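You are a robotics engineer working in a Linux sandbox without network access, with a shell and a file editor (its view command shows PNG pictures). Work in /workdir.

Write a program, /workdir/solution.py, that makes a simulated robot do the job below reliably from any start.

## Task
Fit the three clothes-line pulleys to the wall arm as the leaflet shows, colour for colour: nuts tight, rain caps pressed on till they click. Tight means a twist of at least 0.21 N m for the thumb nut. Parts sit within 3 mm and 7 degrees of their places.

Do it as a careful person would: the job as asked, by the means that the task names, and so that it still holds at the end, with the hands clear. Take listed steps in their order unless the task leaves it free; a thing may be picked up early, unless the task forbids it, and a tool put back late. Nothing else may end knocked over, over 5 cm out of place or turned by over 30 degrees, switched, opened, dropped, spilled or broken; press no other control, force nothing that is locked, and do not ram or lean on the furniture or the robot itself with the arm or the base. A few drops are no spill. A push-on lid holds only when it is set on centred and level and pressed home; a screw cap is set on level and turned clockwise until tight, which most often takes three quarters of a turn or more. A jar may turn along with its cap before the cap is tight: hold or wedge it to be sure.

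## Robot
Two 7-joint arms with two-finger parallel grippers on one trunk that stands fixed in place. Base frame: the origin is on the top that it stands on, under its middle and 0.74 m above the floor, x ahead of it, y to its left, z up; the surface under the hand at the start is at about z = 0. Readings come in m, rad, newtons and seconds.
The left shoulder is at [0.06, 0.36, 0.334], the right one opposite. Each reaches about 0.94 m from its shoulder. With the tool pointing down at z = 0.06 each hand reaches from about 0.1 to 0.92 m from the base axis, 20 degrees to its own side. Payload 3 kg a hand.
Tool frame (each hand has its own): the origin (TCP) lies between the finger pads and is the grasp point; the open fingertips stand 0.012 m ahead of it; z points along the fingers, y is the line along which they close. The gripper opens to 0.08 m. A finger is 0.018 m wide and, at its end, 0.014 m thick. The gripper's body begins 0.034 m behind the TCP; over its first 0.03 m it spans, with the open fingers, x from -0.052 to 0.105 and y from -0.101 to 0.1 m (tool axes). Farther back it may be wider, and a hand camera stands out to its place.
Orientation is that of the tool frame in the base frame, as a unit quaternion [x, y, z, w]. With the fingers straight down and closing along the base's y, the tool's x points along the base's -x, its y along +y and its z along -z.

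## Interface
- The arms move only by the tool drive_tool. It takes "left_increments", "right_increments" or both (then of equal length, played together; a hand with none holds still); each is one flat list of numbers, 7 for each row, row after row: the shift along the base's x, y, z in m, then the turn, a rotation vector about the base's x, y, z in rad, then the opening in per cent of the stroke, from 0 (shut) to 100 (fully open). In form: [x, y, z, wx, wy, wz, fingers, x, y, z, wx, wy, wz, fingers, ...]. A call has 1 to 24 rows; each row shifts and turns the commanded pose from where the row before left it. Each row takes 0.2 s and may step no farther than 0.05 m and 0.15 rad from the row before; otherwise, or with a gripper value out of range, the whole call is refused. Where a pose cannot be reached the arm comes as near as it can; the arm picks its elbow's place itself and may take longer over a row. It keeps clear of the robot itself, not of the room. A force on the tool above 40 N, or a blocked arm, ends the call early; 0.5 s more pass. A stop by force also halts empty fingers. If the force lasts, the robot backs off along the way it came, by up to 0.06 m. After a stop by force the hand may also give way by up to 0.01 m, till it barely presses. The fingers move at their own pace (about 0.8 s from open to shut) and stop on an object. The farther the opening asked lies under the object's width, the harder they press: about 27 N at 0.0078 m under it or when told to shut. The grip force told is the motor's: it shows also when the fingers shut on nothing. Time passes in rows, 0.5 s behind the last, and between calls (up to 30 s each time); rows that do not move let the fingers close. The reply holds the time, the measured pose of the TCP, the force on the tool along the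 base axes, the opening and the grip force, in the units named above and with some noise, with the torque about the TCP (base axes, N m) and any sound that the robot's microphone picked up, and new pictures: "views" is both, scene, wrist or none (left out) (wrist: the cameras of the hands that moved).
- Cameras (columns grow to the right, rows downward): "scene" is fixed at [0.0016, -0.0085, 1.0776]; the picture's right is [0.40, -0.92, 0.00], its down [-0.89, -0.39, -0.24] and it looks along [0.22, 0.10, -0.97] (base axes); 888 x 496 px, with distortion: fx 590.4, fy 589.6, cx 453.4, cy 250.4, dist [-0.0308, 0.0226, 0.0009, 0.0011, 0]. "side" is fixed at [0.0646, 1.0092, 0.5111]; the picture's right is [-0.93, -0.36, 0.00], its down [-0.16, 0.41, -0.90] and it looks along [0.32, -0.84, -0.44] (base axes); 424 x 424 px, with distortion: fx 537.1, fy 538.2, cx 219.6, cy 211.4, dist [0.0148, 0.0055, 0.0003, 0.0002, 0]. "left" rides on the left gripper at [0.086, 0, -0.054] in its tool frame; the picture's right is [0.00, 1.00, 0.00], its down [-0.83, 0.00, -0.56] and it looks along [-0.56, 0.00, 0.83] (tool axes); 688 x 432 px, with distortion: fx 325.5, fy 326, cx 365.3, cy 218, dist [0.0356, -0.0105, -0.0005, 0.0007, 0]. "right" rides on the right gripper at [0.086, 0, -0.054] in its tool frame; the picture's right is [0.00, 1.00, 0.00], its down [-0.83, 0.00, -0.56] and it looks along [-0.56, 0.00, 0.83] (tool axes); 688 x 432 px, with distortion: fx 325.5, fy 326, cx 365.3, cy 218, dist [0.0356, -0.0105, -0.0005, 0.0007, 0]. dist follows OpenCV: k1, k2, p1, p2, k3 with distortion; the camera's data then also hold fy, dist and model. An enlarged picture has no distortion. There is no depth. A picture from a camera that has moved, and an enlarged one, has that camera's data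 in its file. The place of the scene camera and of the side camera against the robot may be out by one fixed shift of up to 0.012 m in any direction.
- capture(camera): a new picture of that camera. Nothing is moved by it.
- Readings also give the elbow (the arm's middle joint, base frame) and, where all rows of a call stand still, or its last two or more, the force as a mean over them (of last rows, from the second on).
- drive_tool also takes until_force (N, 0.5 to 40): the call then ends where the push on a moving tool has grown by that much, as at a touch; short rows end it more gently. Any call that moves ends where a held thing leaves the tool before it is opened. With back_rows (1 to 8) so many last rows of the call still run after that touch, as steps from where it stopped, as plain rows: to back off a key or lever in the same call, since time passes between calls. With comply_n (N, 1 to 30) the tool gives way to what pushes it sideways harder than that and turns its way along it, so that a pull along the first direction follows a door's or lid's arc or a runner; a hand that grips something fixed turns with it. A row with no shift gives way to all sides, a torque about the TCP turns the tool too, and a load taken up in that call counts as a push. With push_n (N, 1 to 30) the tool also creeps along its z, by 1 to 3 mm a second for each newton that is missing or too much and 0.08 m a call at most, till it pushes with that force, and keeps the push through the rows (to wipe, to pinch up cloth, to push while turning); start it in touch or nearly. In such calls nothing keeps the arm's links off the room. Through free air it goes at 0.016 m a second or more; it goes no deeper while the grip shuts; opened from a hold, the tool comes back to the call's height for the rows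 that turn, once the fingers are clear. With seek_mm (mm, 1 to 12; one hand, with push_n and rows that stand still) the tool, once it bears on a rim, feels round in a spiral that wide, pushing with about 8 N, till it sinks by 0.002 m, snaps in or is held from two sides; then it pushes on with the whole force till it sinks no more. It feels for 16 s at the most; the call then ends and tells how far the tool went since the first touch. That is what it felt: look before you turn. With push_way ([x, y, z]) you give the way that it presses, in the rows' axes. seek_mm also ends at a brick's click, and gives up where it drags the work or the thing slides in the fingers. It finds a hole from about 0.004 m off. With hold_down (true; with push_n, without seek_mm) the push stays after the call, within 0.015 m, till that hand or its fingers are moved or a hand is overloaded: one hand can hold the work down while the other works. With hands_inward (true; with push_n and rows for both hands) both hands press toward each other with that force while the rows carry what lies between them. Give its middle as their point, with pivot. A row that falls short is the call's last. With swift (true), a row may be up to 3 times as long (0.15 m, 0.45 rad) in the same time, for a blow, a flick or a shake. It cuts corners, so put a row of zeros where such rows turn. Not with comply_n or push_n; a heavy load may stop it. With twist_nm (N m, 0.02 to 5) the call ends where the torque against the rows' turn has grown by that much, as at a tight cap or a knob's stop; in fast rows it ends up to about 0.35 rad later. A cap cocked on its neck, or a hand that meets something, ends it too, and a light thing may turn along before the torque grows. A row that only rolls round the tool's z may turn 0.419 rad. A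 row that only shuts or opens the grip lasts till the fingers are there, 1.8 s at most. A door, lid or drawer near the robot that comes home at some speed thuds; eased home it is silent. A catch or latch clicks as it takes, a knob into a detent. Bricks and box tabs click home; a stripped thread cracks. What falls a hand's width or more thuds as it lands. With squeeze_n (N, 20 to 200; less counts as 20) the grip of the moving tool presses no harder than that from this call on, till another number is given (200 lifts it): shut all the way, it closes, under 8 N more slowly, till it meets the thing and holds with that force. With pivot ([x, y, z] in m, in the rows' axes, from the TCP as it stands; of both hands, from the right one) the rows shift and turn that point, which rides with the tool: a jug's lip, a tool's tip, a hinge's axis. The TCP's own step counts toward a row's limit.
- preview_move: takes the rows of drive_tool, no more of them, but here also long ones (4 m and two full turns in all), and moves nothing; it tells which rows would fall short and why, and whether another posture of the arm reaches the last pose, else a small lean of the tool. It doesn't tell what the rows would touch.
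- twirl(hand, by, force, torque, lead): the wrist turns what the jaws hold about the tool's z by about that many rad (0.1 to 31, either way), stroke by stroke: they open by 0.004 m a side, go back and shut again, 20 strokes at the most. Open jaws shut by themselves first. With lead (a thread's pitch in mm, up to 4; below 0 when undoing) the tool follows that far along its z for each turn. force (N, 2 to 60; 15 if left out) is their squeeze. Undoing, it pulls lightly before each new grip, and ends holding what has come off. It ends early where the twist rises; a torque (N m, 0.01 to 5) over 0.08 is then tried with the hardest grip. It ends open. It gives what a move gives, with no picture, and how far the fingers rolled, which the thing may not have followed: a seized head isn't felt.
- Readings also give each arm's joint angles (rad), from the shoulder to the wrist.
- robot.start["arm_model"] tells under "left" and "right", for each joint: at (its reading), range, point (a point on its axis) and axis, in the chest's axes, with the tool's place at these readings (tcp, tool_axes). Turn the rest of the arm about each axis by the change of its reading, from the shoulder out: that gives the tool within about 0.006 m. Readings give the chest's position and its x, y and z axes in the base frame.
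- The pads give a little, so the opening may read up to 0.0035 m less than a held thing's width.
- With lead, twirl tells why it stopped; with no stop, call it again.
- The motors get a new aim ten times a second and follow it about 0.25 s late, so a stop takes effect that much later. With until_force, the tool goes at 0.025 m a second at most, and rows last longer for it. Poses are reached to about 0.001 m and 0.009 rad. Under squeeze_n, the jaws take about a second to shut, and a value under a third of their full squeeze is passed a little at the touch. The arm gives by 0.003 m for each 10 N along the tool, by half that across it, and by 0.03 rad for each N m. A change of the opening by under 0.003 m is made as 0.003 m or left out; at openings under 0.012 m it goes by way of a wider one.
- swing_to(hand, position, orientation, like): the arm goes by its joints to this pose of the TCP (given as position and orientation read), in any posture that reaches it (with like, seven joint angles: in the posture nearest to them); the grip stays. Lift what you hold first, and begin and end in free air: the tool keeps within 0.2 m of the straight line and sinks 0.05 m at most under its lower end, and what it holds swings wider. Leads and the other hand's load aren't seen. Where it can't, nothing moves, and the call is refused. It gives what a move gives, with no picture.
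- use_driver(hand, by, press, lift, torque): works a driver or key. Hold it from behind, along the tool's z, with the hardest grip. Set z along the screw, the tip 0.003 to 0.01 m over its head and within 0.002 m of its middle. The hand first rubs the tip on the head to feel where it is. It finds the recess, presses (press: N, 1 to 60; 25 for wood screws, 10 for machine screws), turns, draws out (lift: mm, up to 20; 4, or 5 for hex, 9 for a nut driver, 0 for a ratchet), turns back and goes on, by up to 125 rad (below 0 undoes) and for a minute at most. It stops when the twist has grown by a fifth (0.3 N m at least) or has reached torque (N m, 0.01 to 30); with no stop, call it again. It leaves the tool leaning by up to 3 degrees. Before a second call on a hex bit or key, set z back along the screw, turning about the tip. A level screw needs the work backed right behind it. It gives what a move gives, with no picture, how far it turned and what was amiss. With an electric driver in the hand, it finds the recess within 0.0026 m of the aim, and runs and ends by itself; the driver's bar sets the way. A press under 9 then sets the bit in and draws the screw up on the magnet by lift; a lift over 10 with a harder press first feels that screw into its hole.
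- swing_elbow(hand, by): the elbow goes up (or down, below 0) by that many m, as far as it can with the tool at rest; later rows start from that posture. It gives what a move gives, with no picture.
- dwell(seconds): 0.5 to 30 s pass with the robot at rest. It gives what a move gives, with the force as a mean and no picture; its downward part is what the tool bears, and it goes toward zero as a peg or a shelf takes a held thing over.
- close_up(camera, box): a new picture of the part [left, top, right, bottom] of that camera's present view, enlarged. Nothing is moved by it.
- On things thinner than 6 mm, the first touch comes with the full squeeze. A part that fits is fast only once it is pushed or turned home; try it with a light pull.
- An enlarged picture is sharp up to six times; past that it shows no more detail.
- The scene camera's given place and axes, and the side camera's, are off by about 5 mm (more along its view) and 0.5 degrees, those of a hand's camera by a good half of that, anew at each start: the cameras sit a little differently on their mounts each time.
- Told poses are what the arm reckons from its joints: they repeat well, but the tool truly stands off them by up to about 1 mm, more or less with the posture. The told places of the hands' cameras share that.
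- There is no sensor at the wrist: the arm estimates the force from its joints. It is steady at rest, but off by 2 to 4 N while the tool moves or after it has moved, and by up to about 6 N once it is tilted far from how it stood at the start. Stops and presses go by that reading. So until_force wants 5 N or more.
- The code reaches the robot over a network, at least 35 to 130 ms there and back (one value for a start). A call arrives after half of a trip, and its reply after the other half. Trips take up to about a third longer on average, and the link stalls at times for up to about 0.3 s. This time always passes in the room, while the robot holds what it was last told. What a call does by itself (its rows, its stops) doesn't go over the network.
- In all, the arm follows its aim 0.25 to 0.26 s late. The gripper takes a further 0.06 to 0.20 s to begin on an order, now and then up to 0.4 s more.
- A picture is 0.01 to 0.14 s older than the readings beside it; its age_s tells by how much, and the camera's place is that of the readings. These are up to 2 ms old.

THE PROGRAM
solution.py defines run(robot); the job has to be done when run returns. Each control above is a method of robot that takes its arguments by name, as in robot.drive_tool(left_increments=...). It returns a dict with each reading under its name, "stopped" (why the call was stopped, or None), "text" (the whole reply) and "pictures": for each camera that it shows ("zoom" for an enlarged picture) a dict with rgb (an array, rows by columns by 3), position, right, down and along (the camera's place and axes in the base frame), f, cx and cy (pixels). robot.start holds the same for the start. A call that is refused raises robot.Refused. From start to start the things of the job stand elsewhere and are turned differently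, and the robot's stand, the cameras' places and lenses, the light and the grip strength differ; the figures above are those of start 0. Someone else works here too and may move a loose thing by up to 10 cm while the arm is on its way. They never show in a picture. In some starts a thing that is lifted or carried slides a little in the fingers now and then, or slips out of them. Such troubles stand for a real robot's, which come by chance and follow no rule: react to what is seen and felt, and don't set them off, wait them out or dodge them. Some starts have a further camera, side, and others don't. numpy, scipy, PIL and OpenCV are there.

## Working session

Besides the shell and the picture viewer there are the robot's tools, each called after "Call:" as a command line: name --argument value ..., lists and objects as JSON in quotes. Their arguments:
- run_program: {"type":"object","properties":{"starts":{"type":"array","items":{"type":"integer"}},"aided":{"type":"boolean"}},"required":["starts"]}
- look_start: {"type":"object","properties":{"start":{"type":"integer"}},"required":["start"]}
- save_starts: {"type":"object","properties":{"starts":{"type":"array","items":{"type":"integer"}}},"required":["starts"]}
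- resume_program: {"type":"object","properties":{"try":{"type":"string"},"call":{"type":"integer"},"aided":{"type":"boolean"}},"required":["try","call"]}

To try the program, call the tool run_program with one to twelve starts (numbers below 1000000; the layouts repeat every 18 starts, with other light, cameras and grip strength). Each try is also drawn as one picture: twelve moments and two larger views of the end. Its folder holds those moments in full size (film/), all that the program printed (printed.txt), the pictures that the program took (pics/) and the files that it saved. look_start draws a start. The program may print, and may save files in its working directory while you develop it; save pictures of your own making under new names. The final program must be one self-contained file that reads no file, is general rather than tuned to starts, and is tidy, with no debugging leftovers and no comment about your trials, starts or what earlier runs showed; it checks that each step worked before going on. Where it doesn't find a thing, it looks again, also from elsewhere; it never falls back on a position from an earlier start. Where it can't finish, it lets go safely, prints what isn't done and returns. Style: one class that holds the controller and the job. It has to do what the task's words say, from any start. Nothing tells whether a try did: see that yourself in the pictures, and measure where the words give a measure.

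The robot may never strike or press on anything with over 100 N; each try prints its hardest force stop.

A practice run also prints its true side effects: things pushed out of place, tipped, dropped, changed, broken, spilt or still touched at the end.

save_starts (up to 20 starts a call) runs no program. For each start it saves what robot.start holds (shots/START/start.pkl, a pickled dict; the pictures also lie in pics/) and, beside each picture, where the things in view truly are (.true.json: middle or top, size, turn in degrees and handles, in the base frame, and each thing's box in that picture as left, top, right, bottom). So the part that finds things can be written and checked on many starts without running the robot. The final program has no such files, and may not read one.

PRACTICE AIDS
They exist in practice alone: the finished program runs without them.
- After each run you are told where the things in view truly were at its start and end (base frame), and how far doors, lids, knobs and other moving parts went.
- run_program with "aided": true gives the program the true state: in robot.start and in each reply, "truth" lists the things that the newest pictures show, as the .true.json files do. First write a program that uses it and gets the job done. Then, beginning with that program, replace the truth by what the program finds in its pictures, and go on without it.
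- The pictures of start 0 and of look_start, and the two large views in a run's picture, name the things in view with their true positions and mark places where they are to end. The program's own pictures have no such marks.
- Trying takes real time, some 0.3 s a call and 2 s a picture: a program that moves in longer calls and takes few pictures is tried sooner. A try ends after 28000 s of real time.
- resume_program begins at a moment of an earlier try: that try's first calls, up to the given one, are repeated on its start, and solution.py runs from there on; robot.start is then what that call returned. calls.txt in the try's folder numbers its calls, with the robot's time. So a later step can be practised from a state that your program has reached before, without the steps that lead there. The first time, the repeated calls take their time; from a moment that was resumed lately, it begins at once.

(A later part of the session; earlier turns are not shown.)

```bash
cd /workdir; ls; wc -l src/*; cat dev/build.sh; cat src/a_core.py
```

```text
dev
pics
runs
shots
solution.py
src
start0
  388 src/a_core.py
  118 src/b_models.py
  106 src/c_arms.py
  700 src/d_job.py
 1312 total
#!/bin/bash
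# usage: build.sh [final | experiment.py]
cd /workdir
cat src/a_core.py src/b_models.py src/c_arms.py src/d_job.py > solution.py
if [ "$1" != final ]; then cat dev/hook.py $1 >> solution.py; fi
python3 -c "import solution" && wc -l solution.py
import functools
import itertools
from types import SimpleNamespace as Bag

import cv2
import numpy as np
from scipy.spatial import cKDTree
from scipy.spatial.transform import Rotation

MM = 0.001
UP = np.array([0.0, 0.0, 1.0])


# ---------------------------------------------------------------- geometry

def unit(v):
    return v / (np.linalg.norm(v, axis=-1, keepdims=True) + 1e-12)


def wrap(angle, period=2 * np.pi):
    return (angle + period / 2) % period - period / 2


def spin(axis, angle):
    """Rotation matrices about the x (0), y (1) or z (2) axis; angle may be an array."""
    angle = np.asarray(angle, float)
    i, j = (axis + 1) % 3, (axis + 2) % 3
    m = np.zeros(angle.shape + (3, 3))
    m[..., axis, axis] = 1
    m[..., i, i] = m[..., j, j] = np.cos(angle)
    m[..., j, i] = np.sin(angle)
    m[..., i, j] = -np.sin(angle)
    return m


def frame(position=(0, 0, 0), axes=np.eye(3)):
    pose = np.eye(4)
    pose[:3, :3], pose[:3, 3] = axes, position
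    return pose


def flat(x, y, z=0.0, yaw=0.0):
    return frame((x, y, z), spin(2, yaw))


def invert(pose):
    return frame(-pose[:3, :3].T @ pose[:3, 3], pose[:3, :3].T)


def carry(pose, points):
    return np.asarray(points) @ pose[:3, :3].T + pose[:3, 3]


def shifted(pose, by):
    return frame(pose[:3, 3] + by, pose[:3, :3])


def levelled(pose, z=0.0):
    return flat(pose[0, 3], pose[1, 3], z, yaw_of(pose))


def rotvec(axes):
    return Rotation.from_matrix(axes).as_rotvec()


def turned(vector):
    return Rotation.from_rotvec(vector).as_matrix()


def yaw_of(pose):
    return np.arctan2(pose[1, 0], pose[0, 0])


def tilt_of(pose):
    return np.arccos(np.clip(pose[2, 2], -1, 1))


def apart(a, b, length, angle):
    """Whether two poses differ by more than a length or an angle."""
    return np.linalg.norm(a[:3, 3] - b[:3, 3]) > length or np.linalg.norm(rotvec(a[:3, :3] @ b[:3, :3].T)) > angle


def straight(start, goal, step, turn=0.1):
    """Poses on the straight way from start to goal."""
    way, twist = goal[:3, 3] - start[:3, 3], rotvec(goal[:3, :3] @ start[:3, :3].T)
    count = int(max(np.linalg.norm(way) / step, np.linalg.norm(twist) / turn)) + 1
    return [frame(start[:3, 3] + t * way, turned(t * twist) @ start[:3, :3]) for t in np.arange(1, count + 1) / count]


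# ---------------------------------------------------------------- shapes

def make_shape(rings=(), lines=(), walls=(), boxes=(), step=1.5):
    """A model, given in mm: circles (x, radius, z) and lines (a, b[, step]) that show as
    edges, and the upright cylinders (x, radius, z0, z1) and boxes (low, high) it is made of."""
    points, tangents = [np.zeros((0, 3))], [np.zeros((0, 3))]
    for x, radius, z in rings:
        a = np.linspace(0, 2 * np.pi, int(np.clip(2 * np.pi * radius / step, 14, 64)), endpoint=False)
        points.append(np.c_[x + radius * np.cos(a), radius * np.sin(a), z + 0 * a])
        tangents.append(np.c_[-np.sin(a), np.cos(a), 0 * a])
    for a, b, *own in lines:
        a, b = np.array(a, float), np.array(b, float)
        length = np.linalg.norm(b - a)
        count = max(2, int(length / (own[0] if own else step)))
        inset = min(1.5 / length, 0.35)
        points.append(a + np.linspace(inset, 1 - inset, count)[:, None] * (b - a))
        tangents.append(np.tile(unit(b - a), (count, 1)))
    return Bag(points=np.vstack(points) * MM, tangents=np.vstack(tangents),
               walls=np.reshape(walls, (-1, 4)) * MM, boxes=np.reshape(boxes, (-1, 2, 3)) * MM, play=0.06 * MM)


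def rectangle(x0, x1, y0, y1, z, step=1.5):
    corners = [(x0, y0, z), (x1, y0, z), (x1, y1, z), (x0, y1, z)]
    return [(corners[i - 1], corners[i], step) for i in range(4)]


def join(pieces):
    """One shape made of upright (shape, x, z) pieces that sit with a little play."""
    return Bag(points=np.vstack([s.points + (x, 0, z) for s, x, z in pieces]),
               tangents=np.vstack([s.tangents for s, _, _ in pieces]),
               walls=np.vstack([s.walls + (x, 0, z, z) for s, x, z in pieces]),
               boxes=np.vstack([s.boxes + (x, 0, z) for s, x, z in pieces]), play=0.2 * MM)


def outline(shape, eye):
    """Points and directions of the edges and silhouettes that a shape shows to an eye in its own frame."""
    points, tangents = [shape.points], [shape.tangents]
    for x, radius, z0, z1 in shape.walls:
        away = np.array([eye[0] - x, eye[1]])
        reach = np.linalg.norm(away)
        if z1 - z0 < 6 * MM or reach < 2.5 * radius:
            continue
        z = np.arange(z0 + 1.5 * MM, z1 - 1.4 * MM, max(1.5 * MM, (z1 - z0) / 14))
        for side in (-1, 1):
            a = np.arctan2(away[1], away[0]) + side * np.arccos(radius / reach)
            points.append(np.c_[0 * z + x + radius * np.cos(a), 0 * z + radius * np.sin(a), z])
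            tangents.append(np.tile(UP, (len(z), 1)))
    points, tangents = np.vstack(points), np.vstack(tangents)
    keep = ~blocked(shape, points, eye, -0.15 * MM)
    return points[keep], tangents[keep]


def distance(shape, points):
    """Signed distance from points in a shape's frame to its body."""
    best = np.full(points.shape[:-1], 1.0)
    outside = [np.stack([np.hypot(points[..., 0] - x, points[..., 1]) - radius,
                         np.abs(points[..., 2] - (z0 + z1) / 2) - (z1 - z0) / 2], -1)
               for x, radius, z0, z1 in shape.walls]
    outside += [np.abs(points - (low + high) / 2) - (high - low) / 2 for low, high in shape.boxes]
    for d in outside:
        best = np.minimum(best, np.linalg.norm(np.maximum(d, 0), axis=-1) + np.minimum(d.max(-1), 0))
    return best


def skin(shape, step=5 * MM):
    """Points all over a shape's surface."""
    def spread(low, high):
        return np.linspace(low, high, int((high - low) / step) + 2)

    points = [np.stack(np.meshgrid(*map(spread, low, high)), -1).reshape(-1, 3) for low, high in shape.boxes]
    for x, radius, z0, z1 in shape.walls:
        for r, z in itertools.product(spread(0, radius), spread(z0, z1)):
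            points.append(spin(2, spread(0, 2 * np.pi * r) / max(r, 1e-6)) @ (r, 0, z) + (x, 0, 0))
    points = np.vstack(points)
    return points[distance(shape, points) > -1e-5]


def blocked(shape, points, eye, grow):
    """Which points (in a shape's frame) the shape, grown by that much, hides from the eye."""
    way = eye - points
    way = np.where(np.abs(way) < 1e-9, 1e-9, way)
    hit = np.zeros(len(points), bool)
    for low, high in shape.boxes:
        a, b = (low - grow - points) / way, (high + grow - points) / way
        hit |= np.maximum(np.minimum(a, b).max(1), 0) < np.minimum(np.maximum(a, b).min(1), 1)
    for x, radius, z0, z1 in shape.walls:
        p = points[:, :2] - (x, 0)
        square = (way[:, :2] ** 2).sum(1)
        middle = -(p * way[:, :2]).sum(1) / square
        half = np.sqrt(np.maximum(middle ** 2 - ((p ** 2).sum(1) - (radius + grow) ** 2) / square, 0))
        a, b = (z0 - grow - points[:, 2]) / way[:, 2], (z1 + grow - points[:, 2]) / way[:, 2]
        hit |= (np.max([np.minimum(a, b), middle - half, 0 * a], 0)
                < np.min([np.maximum(a, b), middle + half, 0 * a + 1], 0))
    return hit


FINGER_EDGES = [((6.2, 0.5, 12.2), (9.2, 9.6, 9.8)), ((8.4, 14.35, 10.3), (8.7, 14.4, -5.3)),
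                ((8.95, 8.15, -5.25), (-8.9, 8.1, -5.35)), ((-8.8, 0.3, -4.9), (-8.95, 8.5, -5.05)),
                ((-9.15, 0.13, -4.95), (-9.05, 0.04, 1.45)), ((8.75, 0.2, -4.95), (9.0, 8.3, -5.15)),
                ((9.0, 15.55, -5.55), (9.75, 21.25, -15.2)), ((8.85, 8.0, -5.45), (10.2, 16.9, -20.9)),
                ((-9.15, 8.15, -5.65), (-9.7, 12.4, -13.1))]
FINGER_BOXES = [((-9, -0.5, -5.5), (9, 14.5, 12)), ((-10, 8, -13), (10, 20, -5)),
                ((-10.5, 12, -22), (10.5, 25, -13)), ((-10.5, 13, -34), (10.5, 27, -22))]


@functools.lru_cache(None)
def finger_shapes(gap):
    """The fingers at an opening: their edges as the hand's camera sees them, and their bodies."""
    def both(pairs):
        return [[(x, side * (y + gap / MM / 2), z) for x, y, z in pair] for pair in pairs for side in (-1, 1)]
    return make_shape(lines=both(FINGER_EDGES), step=1.0), make_shape(boxes=np.sort(both(FINGER_BOXES), 1))


# ---------------------------------------------------------------- pictures

def make_view(picture, mount=np.eye(4), screens=()):
    """An undistorted picture with its camera, corrected by mount, and the (shape, pose) pairs
    that hide things in it."""
    u, _, vt = np.linalg.svd(np.array([picture["right"], picture["down"], picture["along"]]).T)
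    lens = np.array([[picture["f"], 0, picture["cx"]], [0, picture.get("fy", picture["f"]), picture["cy"]], [0, 0, 1]])
    rgb = np.ascontiguousarray(picture["rgb"])
    if "dist" in picture:
        maps = cv2.initUndistortRectifyMap(lens, np.array(picture["dist"]), None, lens, rgb.shape[1::-1], cv2.CV_32FC1)
        rgb = cv2.remap(rgb, *maps, cv2.INTER_CUBIC, borderMode=cv2.BORDER_REPLICATE)
    return Bag(rgb=rgb, tone=cv2.GaussianBlur(np.sqrt(rgb.astype(np.float32) + 8) * 16, (0, 0), 0.7),
               pose=frame(picture["position"], u @ vt) @ mount, lens=lens, screens=list(screens), fields={})


def project(view, points):
    rays = (np.asarray(points) - view.pose[:3, 3]) @ view.pose[:3, :3] @ view.lens.T
    return rays[..., :2] / np.maximum(rays[..., 2:], 1e-3)


def pixels_per_metre(view, points):
    return view.lens[0, 0] / np.linalg.norm(points - view.pose[:3, 3], axis=-1)


def sample(image, pixels):
    pixels = np.asarray(pixels, np.float32)
    return cv2.remap(image, pixels[..., 0], pixels[..., 1], cv2.INTER_LINEAR, borderMode=cv2.BORDER_REPLICATE)


def in_sight(view, points, others=()):
    pixels = project(view, points)
    seen = np.all((pixels > 3) & (pixels < np.array(view.rgb.shape[1::-1]) - 4), 1)
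    for shape, pose in [*view.screens, *others]:
        back = invert(pose)
        seen &= ~blocked(shape, carry(back, points), carry(back, view.pose[:3, 3]), 0.6 * MM)
    return seen


def visible_outline(view, shape, pose, others=()):
    points, tangents = outline(shape, carry(invert(pose), view.pose[:3, 3]))
    keep = in_sight(view, carry(pose, points), others)
    return points[keep], tangents[keep]


def find_edges(view, points, tangents, reach):
    """Looks across each model edge, up to reach (m) away, for an edge in the picture that runs
    the same way. Gives its pixel, the normal, the pixels to a metre there and its strength."""
    pixels = project(view, points)
    along = unit(project(view, points + tangents * 1e-4) - pixels)
    normals = along[:, ::-1] * (-1, 1)
    scale = pixels_per_metre(view, points)
    width = max(1.5, reach * np.median(scale))
    offsets = np.arange(-np.ceil(width) - 1, np.ceil(width) + 1.1, 0.5)
    spread = max(1.0, 0.5 * MM * np.median(scale))
    lanes = [sample(view.tone, (pixels + k * spread * along)[:, None] + offsets[:, None] * normals[:, None])
             for k in (-1, -0.5, 0, 0.5, 1)]
    profile = np.mean(lanes, 0)
    slope = np.linalg.norm(profile[:, 2:] - profile[:, :-2], axis=2)
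    aside = np.linalg.norm(lanes[-1] - lanes[0], axis=2)[:, 2:-2] / (2 * spread)
    offsets, middle = offsets[2:-2], slope[:, 1:-1]
    peaks = (middle >= slope[:, 2:]) & (middle > slope[:, :-2]) & (aside < 0.6 * middle)
    merit = peaks * np.sqrt(middle) * np.exp(-0.5 * (offsets / width) ** 2)
    rows, best = np.arange(len(points)), merit.argmax(1)
    a, b, c = (slope[rows, best + k] for k in range(3))
    offset = offsets[best] + np.clip(0.25 * (a - c) / np.minimum(a - 2 * b + c, -1e-6), -0.5, 0.5)
    return pixels + offset[:, None] * normals, normals, scale, b * (merit.max(1) > 0)


def fit(shape, pose, views, freedom, reaches, others=()):
    """Moves a shape from pose till its edges lie on those in the views. freedom is how far it may
    be off, along and about its own axes. Gives the pose and the share of its edges that were found,
    taken in the direction where it is least."""
    change, freedom = np.zeros(6), np.array(freedom, float)

    def at(change):
        return pose @ frame(change[:3], turned(change[3:]))

    for reach in reaches:
        marks = []
        for view in views:
            now = at(change)
            points, tangents = visible_outline(view, shape, now, others)
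            if len(points):
                marks.append((view, points, *find_edges(view, carry(now, points), tangents @ now[:3, :3].T, reach)))
        if sum(len(mark[1]) for mark in marks) < 12:
            return pose, 0.0
        scale = np.concatenate([mark[4] for mark in marks])
        strength = np.concatenate([mark[5] for mark in marks])
        noise = np.hypot(0.25, shape.play * scale)

        def misses(change):
            now = at(change)
            return np.concatenate([((project(view, carry(now, points)) - found) * normals).sum(1)
                                   for view, points, found, normals, _, _ in marks])

        miss = misses(change)
        slopes = np.array([(misses(change + step) - miss) / 1e-5 for step in np.eye(6) * 1e-5]).T
        step = np.zeros(6)
        for share_of_reach in (0.6, 0.4, 0.25, 0.15, 0.1):
            width = np.maximum(share_of_reach * reach * scale, 1.5 * noise)
            weight = np.clip(strength / 6 - 0.3, 0, 1) / (1 + ((miss + slopes @ step) / width) ** 2) ** 2 / width ** 2
            step = -np.linalg.solve(slopes.T @ (slopes * weight[:, None]) + np.diag(freedom ** -2),
                                    slopes.T @ (weight * miss) + change / freedom ** 2)
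        change = change + step
    met = (np.abs(miss + slopes @ step) < 2.5 * noise) & (strength > 2.5)
    facing = (np.vstack([mark[3] for mark in marks]) @ spin(2, np.arange(6) * np.pi / 6)[:, 0, :2].T) ** 2
    return at(change), (met @ facing / (facing.sum(0) + 0.5)).min()


def edge_field(view, blur):
    """Twice the direction of each pixel's edge as a vector: near 1 long at a clear edge, else short."""
    if blur not in view.fields:
        gx, gy = (cv2.Sobel(view.tone, cv2.CV_32F, dx, 1 - dx, scale=0.125) for dx in (1, 0))
        xx, yy, xy = (gx * gx).sum(2), (gy * gy).sum(2), (gx * gy).sum(2)
        size = np.sqrt(xx + yy)
        crest = np.clip((size - cv2.GaussianBlur(size, (0, 0), 2.0)) / (0.25 * size + 0.7), 0, 1)
        field = np.dstack([xx - yy, 2 * xy]) * (crest / (xx + yy + 6.0))[..., None]
        view.fields[blur] = cv2.GaussianBlur(field, (0, 0), blur) * np.float32(max(1.0, blur))
    return view.fields[blur]


def lattice(half, step):
    axes = [np.arange(-int(h / step), int(h / step) + 1) * step for h in half]
    return np.stack(np.meshgrid(*axes, indexing="ij"), -1).reshape(-1, len(half))


def match(view, field, points, tangents, shifts):
    """How well edges of the picture run along the model's, for each shift of the model."""
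    t = unit(project(view, points + tangents * 1e-4) - project(view, points))
    wanted = np.float32([t[:, 1] ** 2 - t[:, 0] ** 2, -2 * t[:, 0] * t[:, 1]])
    into = view.pose[:3, :3] @ view.lens.T
    rays, moves = np.float32((points - view.pose[:3, 3]) @ into).T, np.float32(shifts @ into).T[..., None]
    scores = []
    for i in range(0, len(shifts), 2000):
        u, v, depth = (moves[k, i:i + 2000] + rays[k] for k in range(3))
        depth = np.maximum(depth, np.float32(1e-3))
        found = cv2.remap(field, u / depth, v / depth, cv2.INTER_LINEAR)
        scores.append(np.maximum(found[..., 0] * wanted[0] + found[..., 1] * wanted[1], 0).mean(1))
    return np.concatenate(scores)


def search(shape, poses, view, half, step, others=(), keep=4):
    """Tries the poses at shifts of up to half along the base axes, and gives the best few
    that lie apart."""
    shifts = lattice(half, step)
    field = edge_field(view, max(0.7, round(0.45 * step * pixels_per_metre(view, poses[0][:3, 3]), 1)))
    places, scores, turns = [], [], []
    for pose in poses:
        eye = carry(invert(pose), view.pose[:3, 3])
        points, tangents = visible_outline(view, shape, pose, others) if max(half) < 0.03 else outline(shape, eye)
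        if len(points) < 10:
            continue
        order = np.argsort(np.arange(len(points)) * 0.618034 % 1)
        points, tangents, tried = carry(pose, points[order]), tangents[order] @ pose[:3, :3].T, shifts
        if len(shifts) > 1500:
            tried = shifts[np.argpartition(-match(view, field, points[:28], tangents[:28], shifts), 700)[:700]]
        scores.append(match(view, field, points[:130], tangents[:130], tried))
        places.append(tried + pose[:3, 3])
        turns += [pose[:3, :3]] * len(tried)
    if not turns:
        return []
    places, scores, best = np.vstack(places), np.concatenate(scores), []
    for _ in range(keep):
        i = scores.argmax()
        if scores[i] > 0:
            best.append(frame(places[i], turns[i]))
            scores[np.linalg.norm(places - places[i], axis=1) < max(2.1 * step, max(half) / 20)] = 0
    return best


def candidates(shape, poses, views, half, step, freedom, others=(), keep=4):
    """A coarse search in the first view, then a fine fit in all. Gives (pose, share) pairs, the best first."""
    reaches = [r for r in (5 * MM, 3 * MM, 2 * MM) if r < 1.6 * step] + [1.2 * MM, 0.7 * MM, 0.4 * MM, 0.3 * MM]
    found = [fit(shape, start, views, freedom, reaches, others) for start in search(shape, poses, views[0], half, step, others, keep)]
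    if step > 2.5 * MM:
        found = [max(rough, locate(shape, [rough[0]], views, (1.5 * step, 1.5 * step, 0), MM, freedom, others, 2), key=share_of)
                 for rough in found]
    return sorted(found + [(poses[0], 0.0)], key=share_of, reverse=True)


def locate(*args, **options):
    return candidates(*args, **options)[0]


def share_of(found):
    return found[1]
```

```bash
cd /workdir; cat src/b_models.py src/c_arms.py
```

```text
# ---------------------------------------------------------------- the things of the job (mm)

ROOM_FREEDOM = [0.01, 0.01, 4 * MM, 0.004, 0.004, 0.1]
LEVEL_FREEDOM = [4 * MM, 4 * MM, 2 * MM, 1e-4, 1e-4, 0.1]
STUDS = np.array([-100, 0, 100])
BEAM_TOP, STUD_TOP, TRAY_FLOOR = 14 * MM, 68.3 * MM, 4 * MM
WALL_ARM = make_shape(
    rings=[(x, 3, 68.3) for x in STUDS],
    lines=[edge for x in STUDS for s in (-33.5, 33.5) for edge in rectangle(x + s - 2.25, x + s + 2.25, -7.65, 7.65, 14, 2)]
    + [((-195, y, 14), (155, y, 14), 7) for y in (-20, 20)] + [((155, -20, 14), (155, 20, 14), 4)]
    + rectangle(-205, -200, -60, 60, 60, 6),
    walls=[(x, 4, 14, 67.3) for x in STUDS],
    boxes=[((-200, -20, 0), (155, 20, 14)), ((-205, -60, 0), (-200, 60, 60)),
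           *[((-200, -2, 14), (-200 + 11 * k, 2, 64 - 10 * k)) for k in (1, 2, 3, 4)]])
TRAY = make_shape(
    lines=[((-128, y, 14), (128, y, 14), 8) for y in (-93.5, -90, 90, 93.5)]
    + [((x, -77, 14), (x, 77, 14), 6) for x in (-144.5, -141, 141, 144.5)],
    boxes=[((x - 3, -93.5, 0), (x + 3, 93.5, 14)) for x in (-141.5, 141.5)]
    + [((-144.5, y - 3, 0), (144.5, y + 3, 14)) for y in (-90.5, 90.5)])
BUSH = make_shape(rings=[(0, 13, 0), (0, 13, 4), (0, 6.8, 24), (0, 4.25, 24)], walls=[(0, 13, 0, 4), (0, 7.5, 4, 23.2), (0, 6.8, 23, 24)])
PULLEY = make_shape(rings=[(0, 29, 0), (0, 29, 18), (0, 9, 18)], walls=[(0, 29, z, z + 4.5) for z in (0, 4.5, 9, 13.5)])
GUARD = make_shape(
    rings=[(0, 4.65, 32)],
    lines=rectangle(-34.75, 34.75, -11.95, 11.95, 32, 2) + [((-32, y, 29), (32, y, 29), 4) for y in (-12, 12)]
    + [((x, y, 5.5), (x, y, 29), 3) for x in (-35, -32, 32, 35) for y in (-12, 12)]
    + [((x, -7, 0), (x, 7, 0), 3) for x in (-35, -32, 32, 35)],
    boxes=[((-35, -12, 29), (35, 12, 32))] + [((x - 1.5, -w, z), (x + 1.5, w, 32)) for x in (-33.5, 33.5) for w, z in ((12, 5.5), (7, 0))])
NUT_CORNERS = 15 * spin(2, np.radians(np.arange(15, 400, 30)))[:, :2, 0]
NUT = make_shape(rings=[(0, 5, 14)], lines=[((*a, z), (*b, z), 2) for a, b in zip(NUT_CORNERS, NUT_CORNERS[1:]) for z in (4, 14)],
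                 walls=[(0, 14.55, 4, 9), (0, 14.55, 9, 14), (0, 9, 0, 4)])
CAP_WALLS = [(0, 8, 0, 14), (0, 5.5, 14, 15.8), (0, 3, 15, 17)]
CAP_DOME = [(x, 0, 4.8 + np.sqrt(149 - x * x)) for x in np.linspace(-8, 8, 6)]
CAP = make_shape(rings=[(0, 8, 0), (0, 8, 14)], walls=CAP_WALLS)
LYING_CAP = make_shape(rings=[(0, 8, 0)], lines=zip(CAP_DOME, CAP_DOME[1:]), walls=CAP_WALLS[:1])


class Kind(Bag):
    __eq__, __hash__ = object.__eq__, object.__hash__


def make_rest(shape, tilt, yaws):
    """A way to stand or lie, tilted about the part's x: its pose over a level place on the floor,
    and the turns in which it has to be looked for."""
    axes = spin(0, np.radians(tilt))
    points = skin(shape) @ axes.T
    pose = frame((0, -points[:, 1].mean() * abs(axes[2, 1]), -points[:, 2].min()), axes)
    return Bag(shape=shape, pose=pose, yaws=np.radians(yaws), upset=tilt > 0, on_side=0 < tilt < 180,
               freedom=(np.reshape(LEVEL_FREEDOM, (2, 3)) @ np.abs(axes)).ravel())


def make_kind(name, rests, width, grip, seat, lowered, period, mouth=0):
    """A kind of part: its width between the fingers, how far above its foot it is gripped, where its
    foot is when it is home and how low the fingers take it, the turn (degrees) that leaves it
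    looking the same, and how far above its foot its hole begins."""
    shape = rests[0].shape
    return Kind(name=name, shape=shape, skin=skin(shape), rests=rests, width=width * MM, grip=grip * MM,
                seat=seat * MM, lowered=lowered * MM, period=np.radians(period), mouth=mouth * MM)


BUSH = make_kind("axle bush", [make_rest(BUSH, 0, [0]), make_rest(BUSH, 106, range(0, 360, 10))],
                 width=15, grip=18.5, seat=14, lowered=14, period=15)
PULLEY = make_kind("pulley", [make_rest(PULLEY, 0, [0])], width=58, grip=10, seat=18, lowered=26, period=15)
GUARD = make_kind("line guard", [make_rest(GUARD, tilt, range(0, 360 if tilt == 90 else 180, 5)) for tilt in (0, 90, 180)],
                  width=70, grip=27, seat=9, lowered=9, period=180, mouth=29)
NUT = make_kind("thumb nut", [make_rest(NUT, 0, [0, 10, 20])], width=29, grip=10.5, seat=41, lowered=48, period=30)
CAP = make_kind("rain cap", [make_rest(CAP, 0, [0]), make_rest(LYING_CAP, 90, range(0, 360, 10))],
                width=16, grip=11.5, seat=59.5, lowered=59.5, period=15)
STEPS = [BUSH, PULLEY, GUARD, NUT, CAP]
PITCH = 1.25 * MM
WALL_ARM_SKIN, TRAY_SKIN, TRAY_HALF = skin(WALL_ARM), skin(TRAY), (0.141, 0.09)
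SHEET_CORNERS = [(0, -212, 1), (0, 212, 1), (152, 212, 264), (152, -212, 264)]
LEAFLET = make_shape(lines=[(SHEET_CORNERS[i - 1], SHEET_CORNERS[i], 8) for i in range(4)])
COLOURS = ("red", "green", "blue")


def on_sheet(across, up):
    """Points on the leaflet, in its frame, from mm across it and up its slope."""
    return np.stack(np.broadcast_arrays(up * 0.5, across, up * 0.866 + 1), -1) * MM


PLAN_PANEL = on_sheet(np.arange(-208, -96, 0.4), np.arange(25, 110, 0.4)[:, None])
SHEET_SKIN = on_sheet(np.linspace(-215, 215, 30), np.linspace(0, 308, 22)[:, None]).reshape(-1, 3)


def colour_of(view, kind, pose):
    """A pulley's colour, from its upper face; other parts are all alike."""
    if kind is not PULLEY:
        return None
    face = carry(pose, spin(2, np.arange(24) * np.pi / 12) @ (0.019, 0, 0.018))
    pixels = project(view, face[in_sight(view, face)] if in_sight(view, face).any() else face)
    return COLOURS[np.median(sample(view.rgb, pixels[None])[0], 0).argmax()]


def read_plan(view, leaflet):
    """The pulleys' colours, from the wall plate on, in the leaflet's view from above; None if unclear."""
    panel = cv2.GaussianBlur(sample(view.rgb, project(view, carry(leaflet, PLAN_PANEL))).astype(np.float32), (0, 0), 1) + 1
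    panel /= cv2.blur(cv2.morphologyEx(panel, cv2.MORPH_CLOSE, np.ones((61, 15))), (15, 15))
    ink = cv2.morphologyEx(np.uint8(panel.min(2) < 0.75), cv2.MORPH_CLOSE, np.ones((21, 1)))
    ink = cv2.morphologyEx(ink, cv2.MORPH_OPEN, np.ones((11, 11)))
    count, labels, stats, _ = cv2.connectedComponentsWithStats(ink)
    if count < 2:
        return None
    drawing = 1 + stats[1:, cv2.CC_STAT_AREA].argmax()
    left, _, width, height, _ = stats[drawing]
    places = []
    for channel in range(3):
        lead = (panel[..., channel] - np.delete(panel, channel, 2).max(2)) * (labels == drawing)
        columns = np.nonzero(lead > max(0.04, 0.6 * lead.max()))[1]
        if len(columns) < 20:
            return None
        places.append((np.median(columns) - left) / width)
    spacing = np.diff(np.sort(places))
    if width < 3 * height or spacing.min() < 0.18 or spacing.max() > 0.38:
        return None
    towards_tip = np.sign(np.mean(places) - 0.5)  # the pulleys sit nearer to the tip than to the plate
    return [COLOURS[i] for i in np.argsort(towards_tip * np.array(places))]


# ---------------------------------------------------------------- the arms

SIDE = {"left": 1, "right": -1}
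SHOULDER = {hand: np.array([0.06, 0.36 * side, 0.334]) for hand, side in SIDE.items()}
JOINT_LOW = np.array([-1.728, 0.105, -1.5, -0.576, -3.648])  # joints 2, 4, 5, 6 and 7
JOINT_HIGH = np.array([1.728, 3.037, 1.5, 3.124, 2.077])
WRIST_FLIP = -0.2  # joint 6; beyond it the wrist may turn over
PAD = np.array([0, 0, 3.5 * MM])
CAMERA = frame((0.086, 0, -0.054), spin(1, -0.5984) @ spin(2, np.pi / 2))
HAND = make_shape(boxes=[((-20, -103, -62), (20, 103, -34)), ((-31, -106, -125), (31, 103, -62)),
                         ((-54, -18, -85), (-20, 18, -45)), ((20, -7, -100), (82, 7, -65)),
                         ((78, -22, -85), (102, 22, -48)), ((102, -22, -80), (111, 22, -58)),
                         ((-48, -90, -265), (48, 90, -108))])
HAND_CORNERS = np.array([corner for box in HAND.boxes for corner in itertools.product(*box.T)])
POST_PLACES = [(60, 360, 65), (60, -360, 65), (0, 0, 40)]  # x, y and radius of the arms' feet and the camera's mast
POSTS = make_shape(boxes=[((x - r, y - r, -10), (x + r, y + r, 400)) for x, y, r in POST_PLACES])
TRUNK = np.vstack([skin(make_shape(walls=[(0, r, 0, 400)]), 0.02) + (x * MM, y * MM, 0) for x, y, r in POST_PLACES])
OPEN = 0.08
CLEAR_HEIGHT = 0.115  # the fingers and what they hold pass over all things of the job


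def hand_pose(position, yaw, lean):
    """The fingers point down and close along a level line. At yaw 0 that is the base's y and the
    camera is toward -x; a lean above 0 points the fingers toward the camera's side."""
    return frame(position, spin(2, yaw) @ spin(1, lean) @ np.diag([-1.0, 1, -1]))


def pose_at(point, tool_point, yaw, lean):
    """The hand's pose that has a point of the tool at a point of the room."""
    return hand_pose(point, yaw, lean) @ frame(-np.asarray(tool_point))


def raised(pose, z=CLEAR_HEIGHT):
    return shifted(pose, UP * max(0, z - pose[2, 3]))


def to_polar(hand, pose):
    """Bearing and distance from the shoulder, height, yaw against the bearing, and lean."""
    x, y, _ = pose[:3, 3] - SHOULDER[hand]
    bearing, yaw = np.arctan2(y, x), np.arctan2(-pose[0, 1], pose[1, 1])
    along = spin(2, -yaw) @ pose[:3, 2]
    middle = -0.8 * SIDE[hand]
    return np.array([bearing, np.hypot(x, y), pose[2, 3], wrap(yaw - bearing - middle) + middle,
                     np.arctan2(-along[0], -along[2])])


def from_polar(hand, polar):
    bearing, radius, z, yaw, lean = polar
    x, y = SHOULDER[hand][:2] + radius * np.array([np.cos(bearing), np.sin(bearing)])
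    return hand_pose((x, y, z), yaw + bearing, lean)


def polar_path(hand, start, goal):
    """Poses on a way that swings round the shoulder and never winds the wrist past its limits."""
    a, b = to_polar(hand, start), to_polar(hand, goal)
    d = b - a
    count = int(max(np.linalg.norm([d[0] * max(a[1], b[1]), d[1], d[2]]) / 0.035, np.hypot(d[0] + d[3], d[4]) / 0.12)) + 1
    return [from_polar(hand, a + t * d) for t in np.arange(1, count + 1) / count]


def clearance(pose, gap, cloud):
    """The least distance of the hand and its fingers from the table and from a cloud of points."""
    lowest = carry(pose, HAND_CORNERS)[:, 2].min()
    away = np.linalg.norm(cloud - pose[:3, 3], axis=1)
    body, fingers = (carry(invert(pose), cloud[near]) for near in ((away < 0.34) & (cloud[:, 2] > lowest - 0.03), away < 0.09))
    return min(lowest - TRAY_FLOOR - 2 * MM, distance(HAND, body).min(initial=0.03) - MM,
               distance(finger_shapes(gap)[1], fingers).min(initial=0.03))


def strain(hand, pose, gap, cloud):
    """How awkward it is to come down to a pose; inf where it can't be done."""
    room = min(joint_room(hand, pose), joint_room(hand, raised(pose)))
    if room < 0.045:
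        return np.inf
    free = clearance(pose, gap, cloud)
    if free < 0.5 * MM:
        return np.inf
    return 0.04 / (room - 0.03) + 2.5 * MM / free + 0.06 * to_polar(hand, pose)[3] ** 2


def easiest(hand, poses, gap, cloud):
    return min(((strain(hand, pose, gap, cloud), pose) for pose in poses), key=lambda option: option[0])


def joint_room(hand, pose):
    """How far (rad) the joints stay from their limits at a pose, in the best posture with the elbow up."""
    mirror = np.diag([1.0, -SIDE[hand], 1])
    q7 = np.linspace(JOINT_LOW[4], JOINT_HIGH[4], 160)
    link6 = mirror @ pose[:3, :3] @ mirror @ spin(2, -q7)
    back = SHOULDER["right"] - mirror @ pose[:3, 3] + link6 @ (-0.088, 0, 0.207)
    upper, fore = np.hypot(0.0825, 0.316), np.hypot(0.0825, 0.384)
    cosine = ((back ** 2).sum(1) - upper ** 2 - fore ** 2) / (2 * upper * fore)
    q4 = np.arccos(np.clip(cosine, -1, 1)) + np.arctan2(0.0825, 0.316) + np.arctan2(0.0825, 0.384)
    a = spin(1, -q4) @ (-0.0825, 0, -0.316) + (0.0825, 0, -0.384)
    b = np.einsum("nji,nj->ni", link6, back)
    q5 = np.arcsin(np.clip(-b[:, 1] / a[:, 0], -1, 1))
    q6 = wrap(np.arctan2(a[:, 0] * np.cos(q5), a[:, 2]) - np.arctan2(b[:, 0], b[:, 2]) - 1.3) + 1.3
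    link3 = link6 @ spin(1, -q6) @ spin(2, -q5) @ spin(1, -q4)
    joints = np.c_[np.arccos(np.clip(link3[:, 2, 2], -1, 1)), q4, q5, q6, q7]
    room = np.minimum(np.minimum(joints - JOINT_LOW, JOINT_HIGH - joints).min(1), 4 * (0.97 - cosine))
    elbow_up = (np.abs(link3[:, 2, 1]) < 0.45) & ((link3[:, :, 1] * np.cross(back, UP)).sum(1) > 0)
    usable = elbow_up & (np.abs(b[:, 1]) < np.abs(a[:, 0]))
    highest = np.where(usable, np.abs(link3[:, 2, 1]), 1).argmin()
    return min(np.where(usable, room, -1).max(), q6[highest] - WRIST_FLIP)
```

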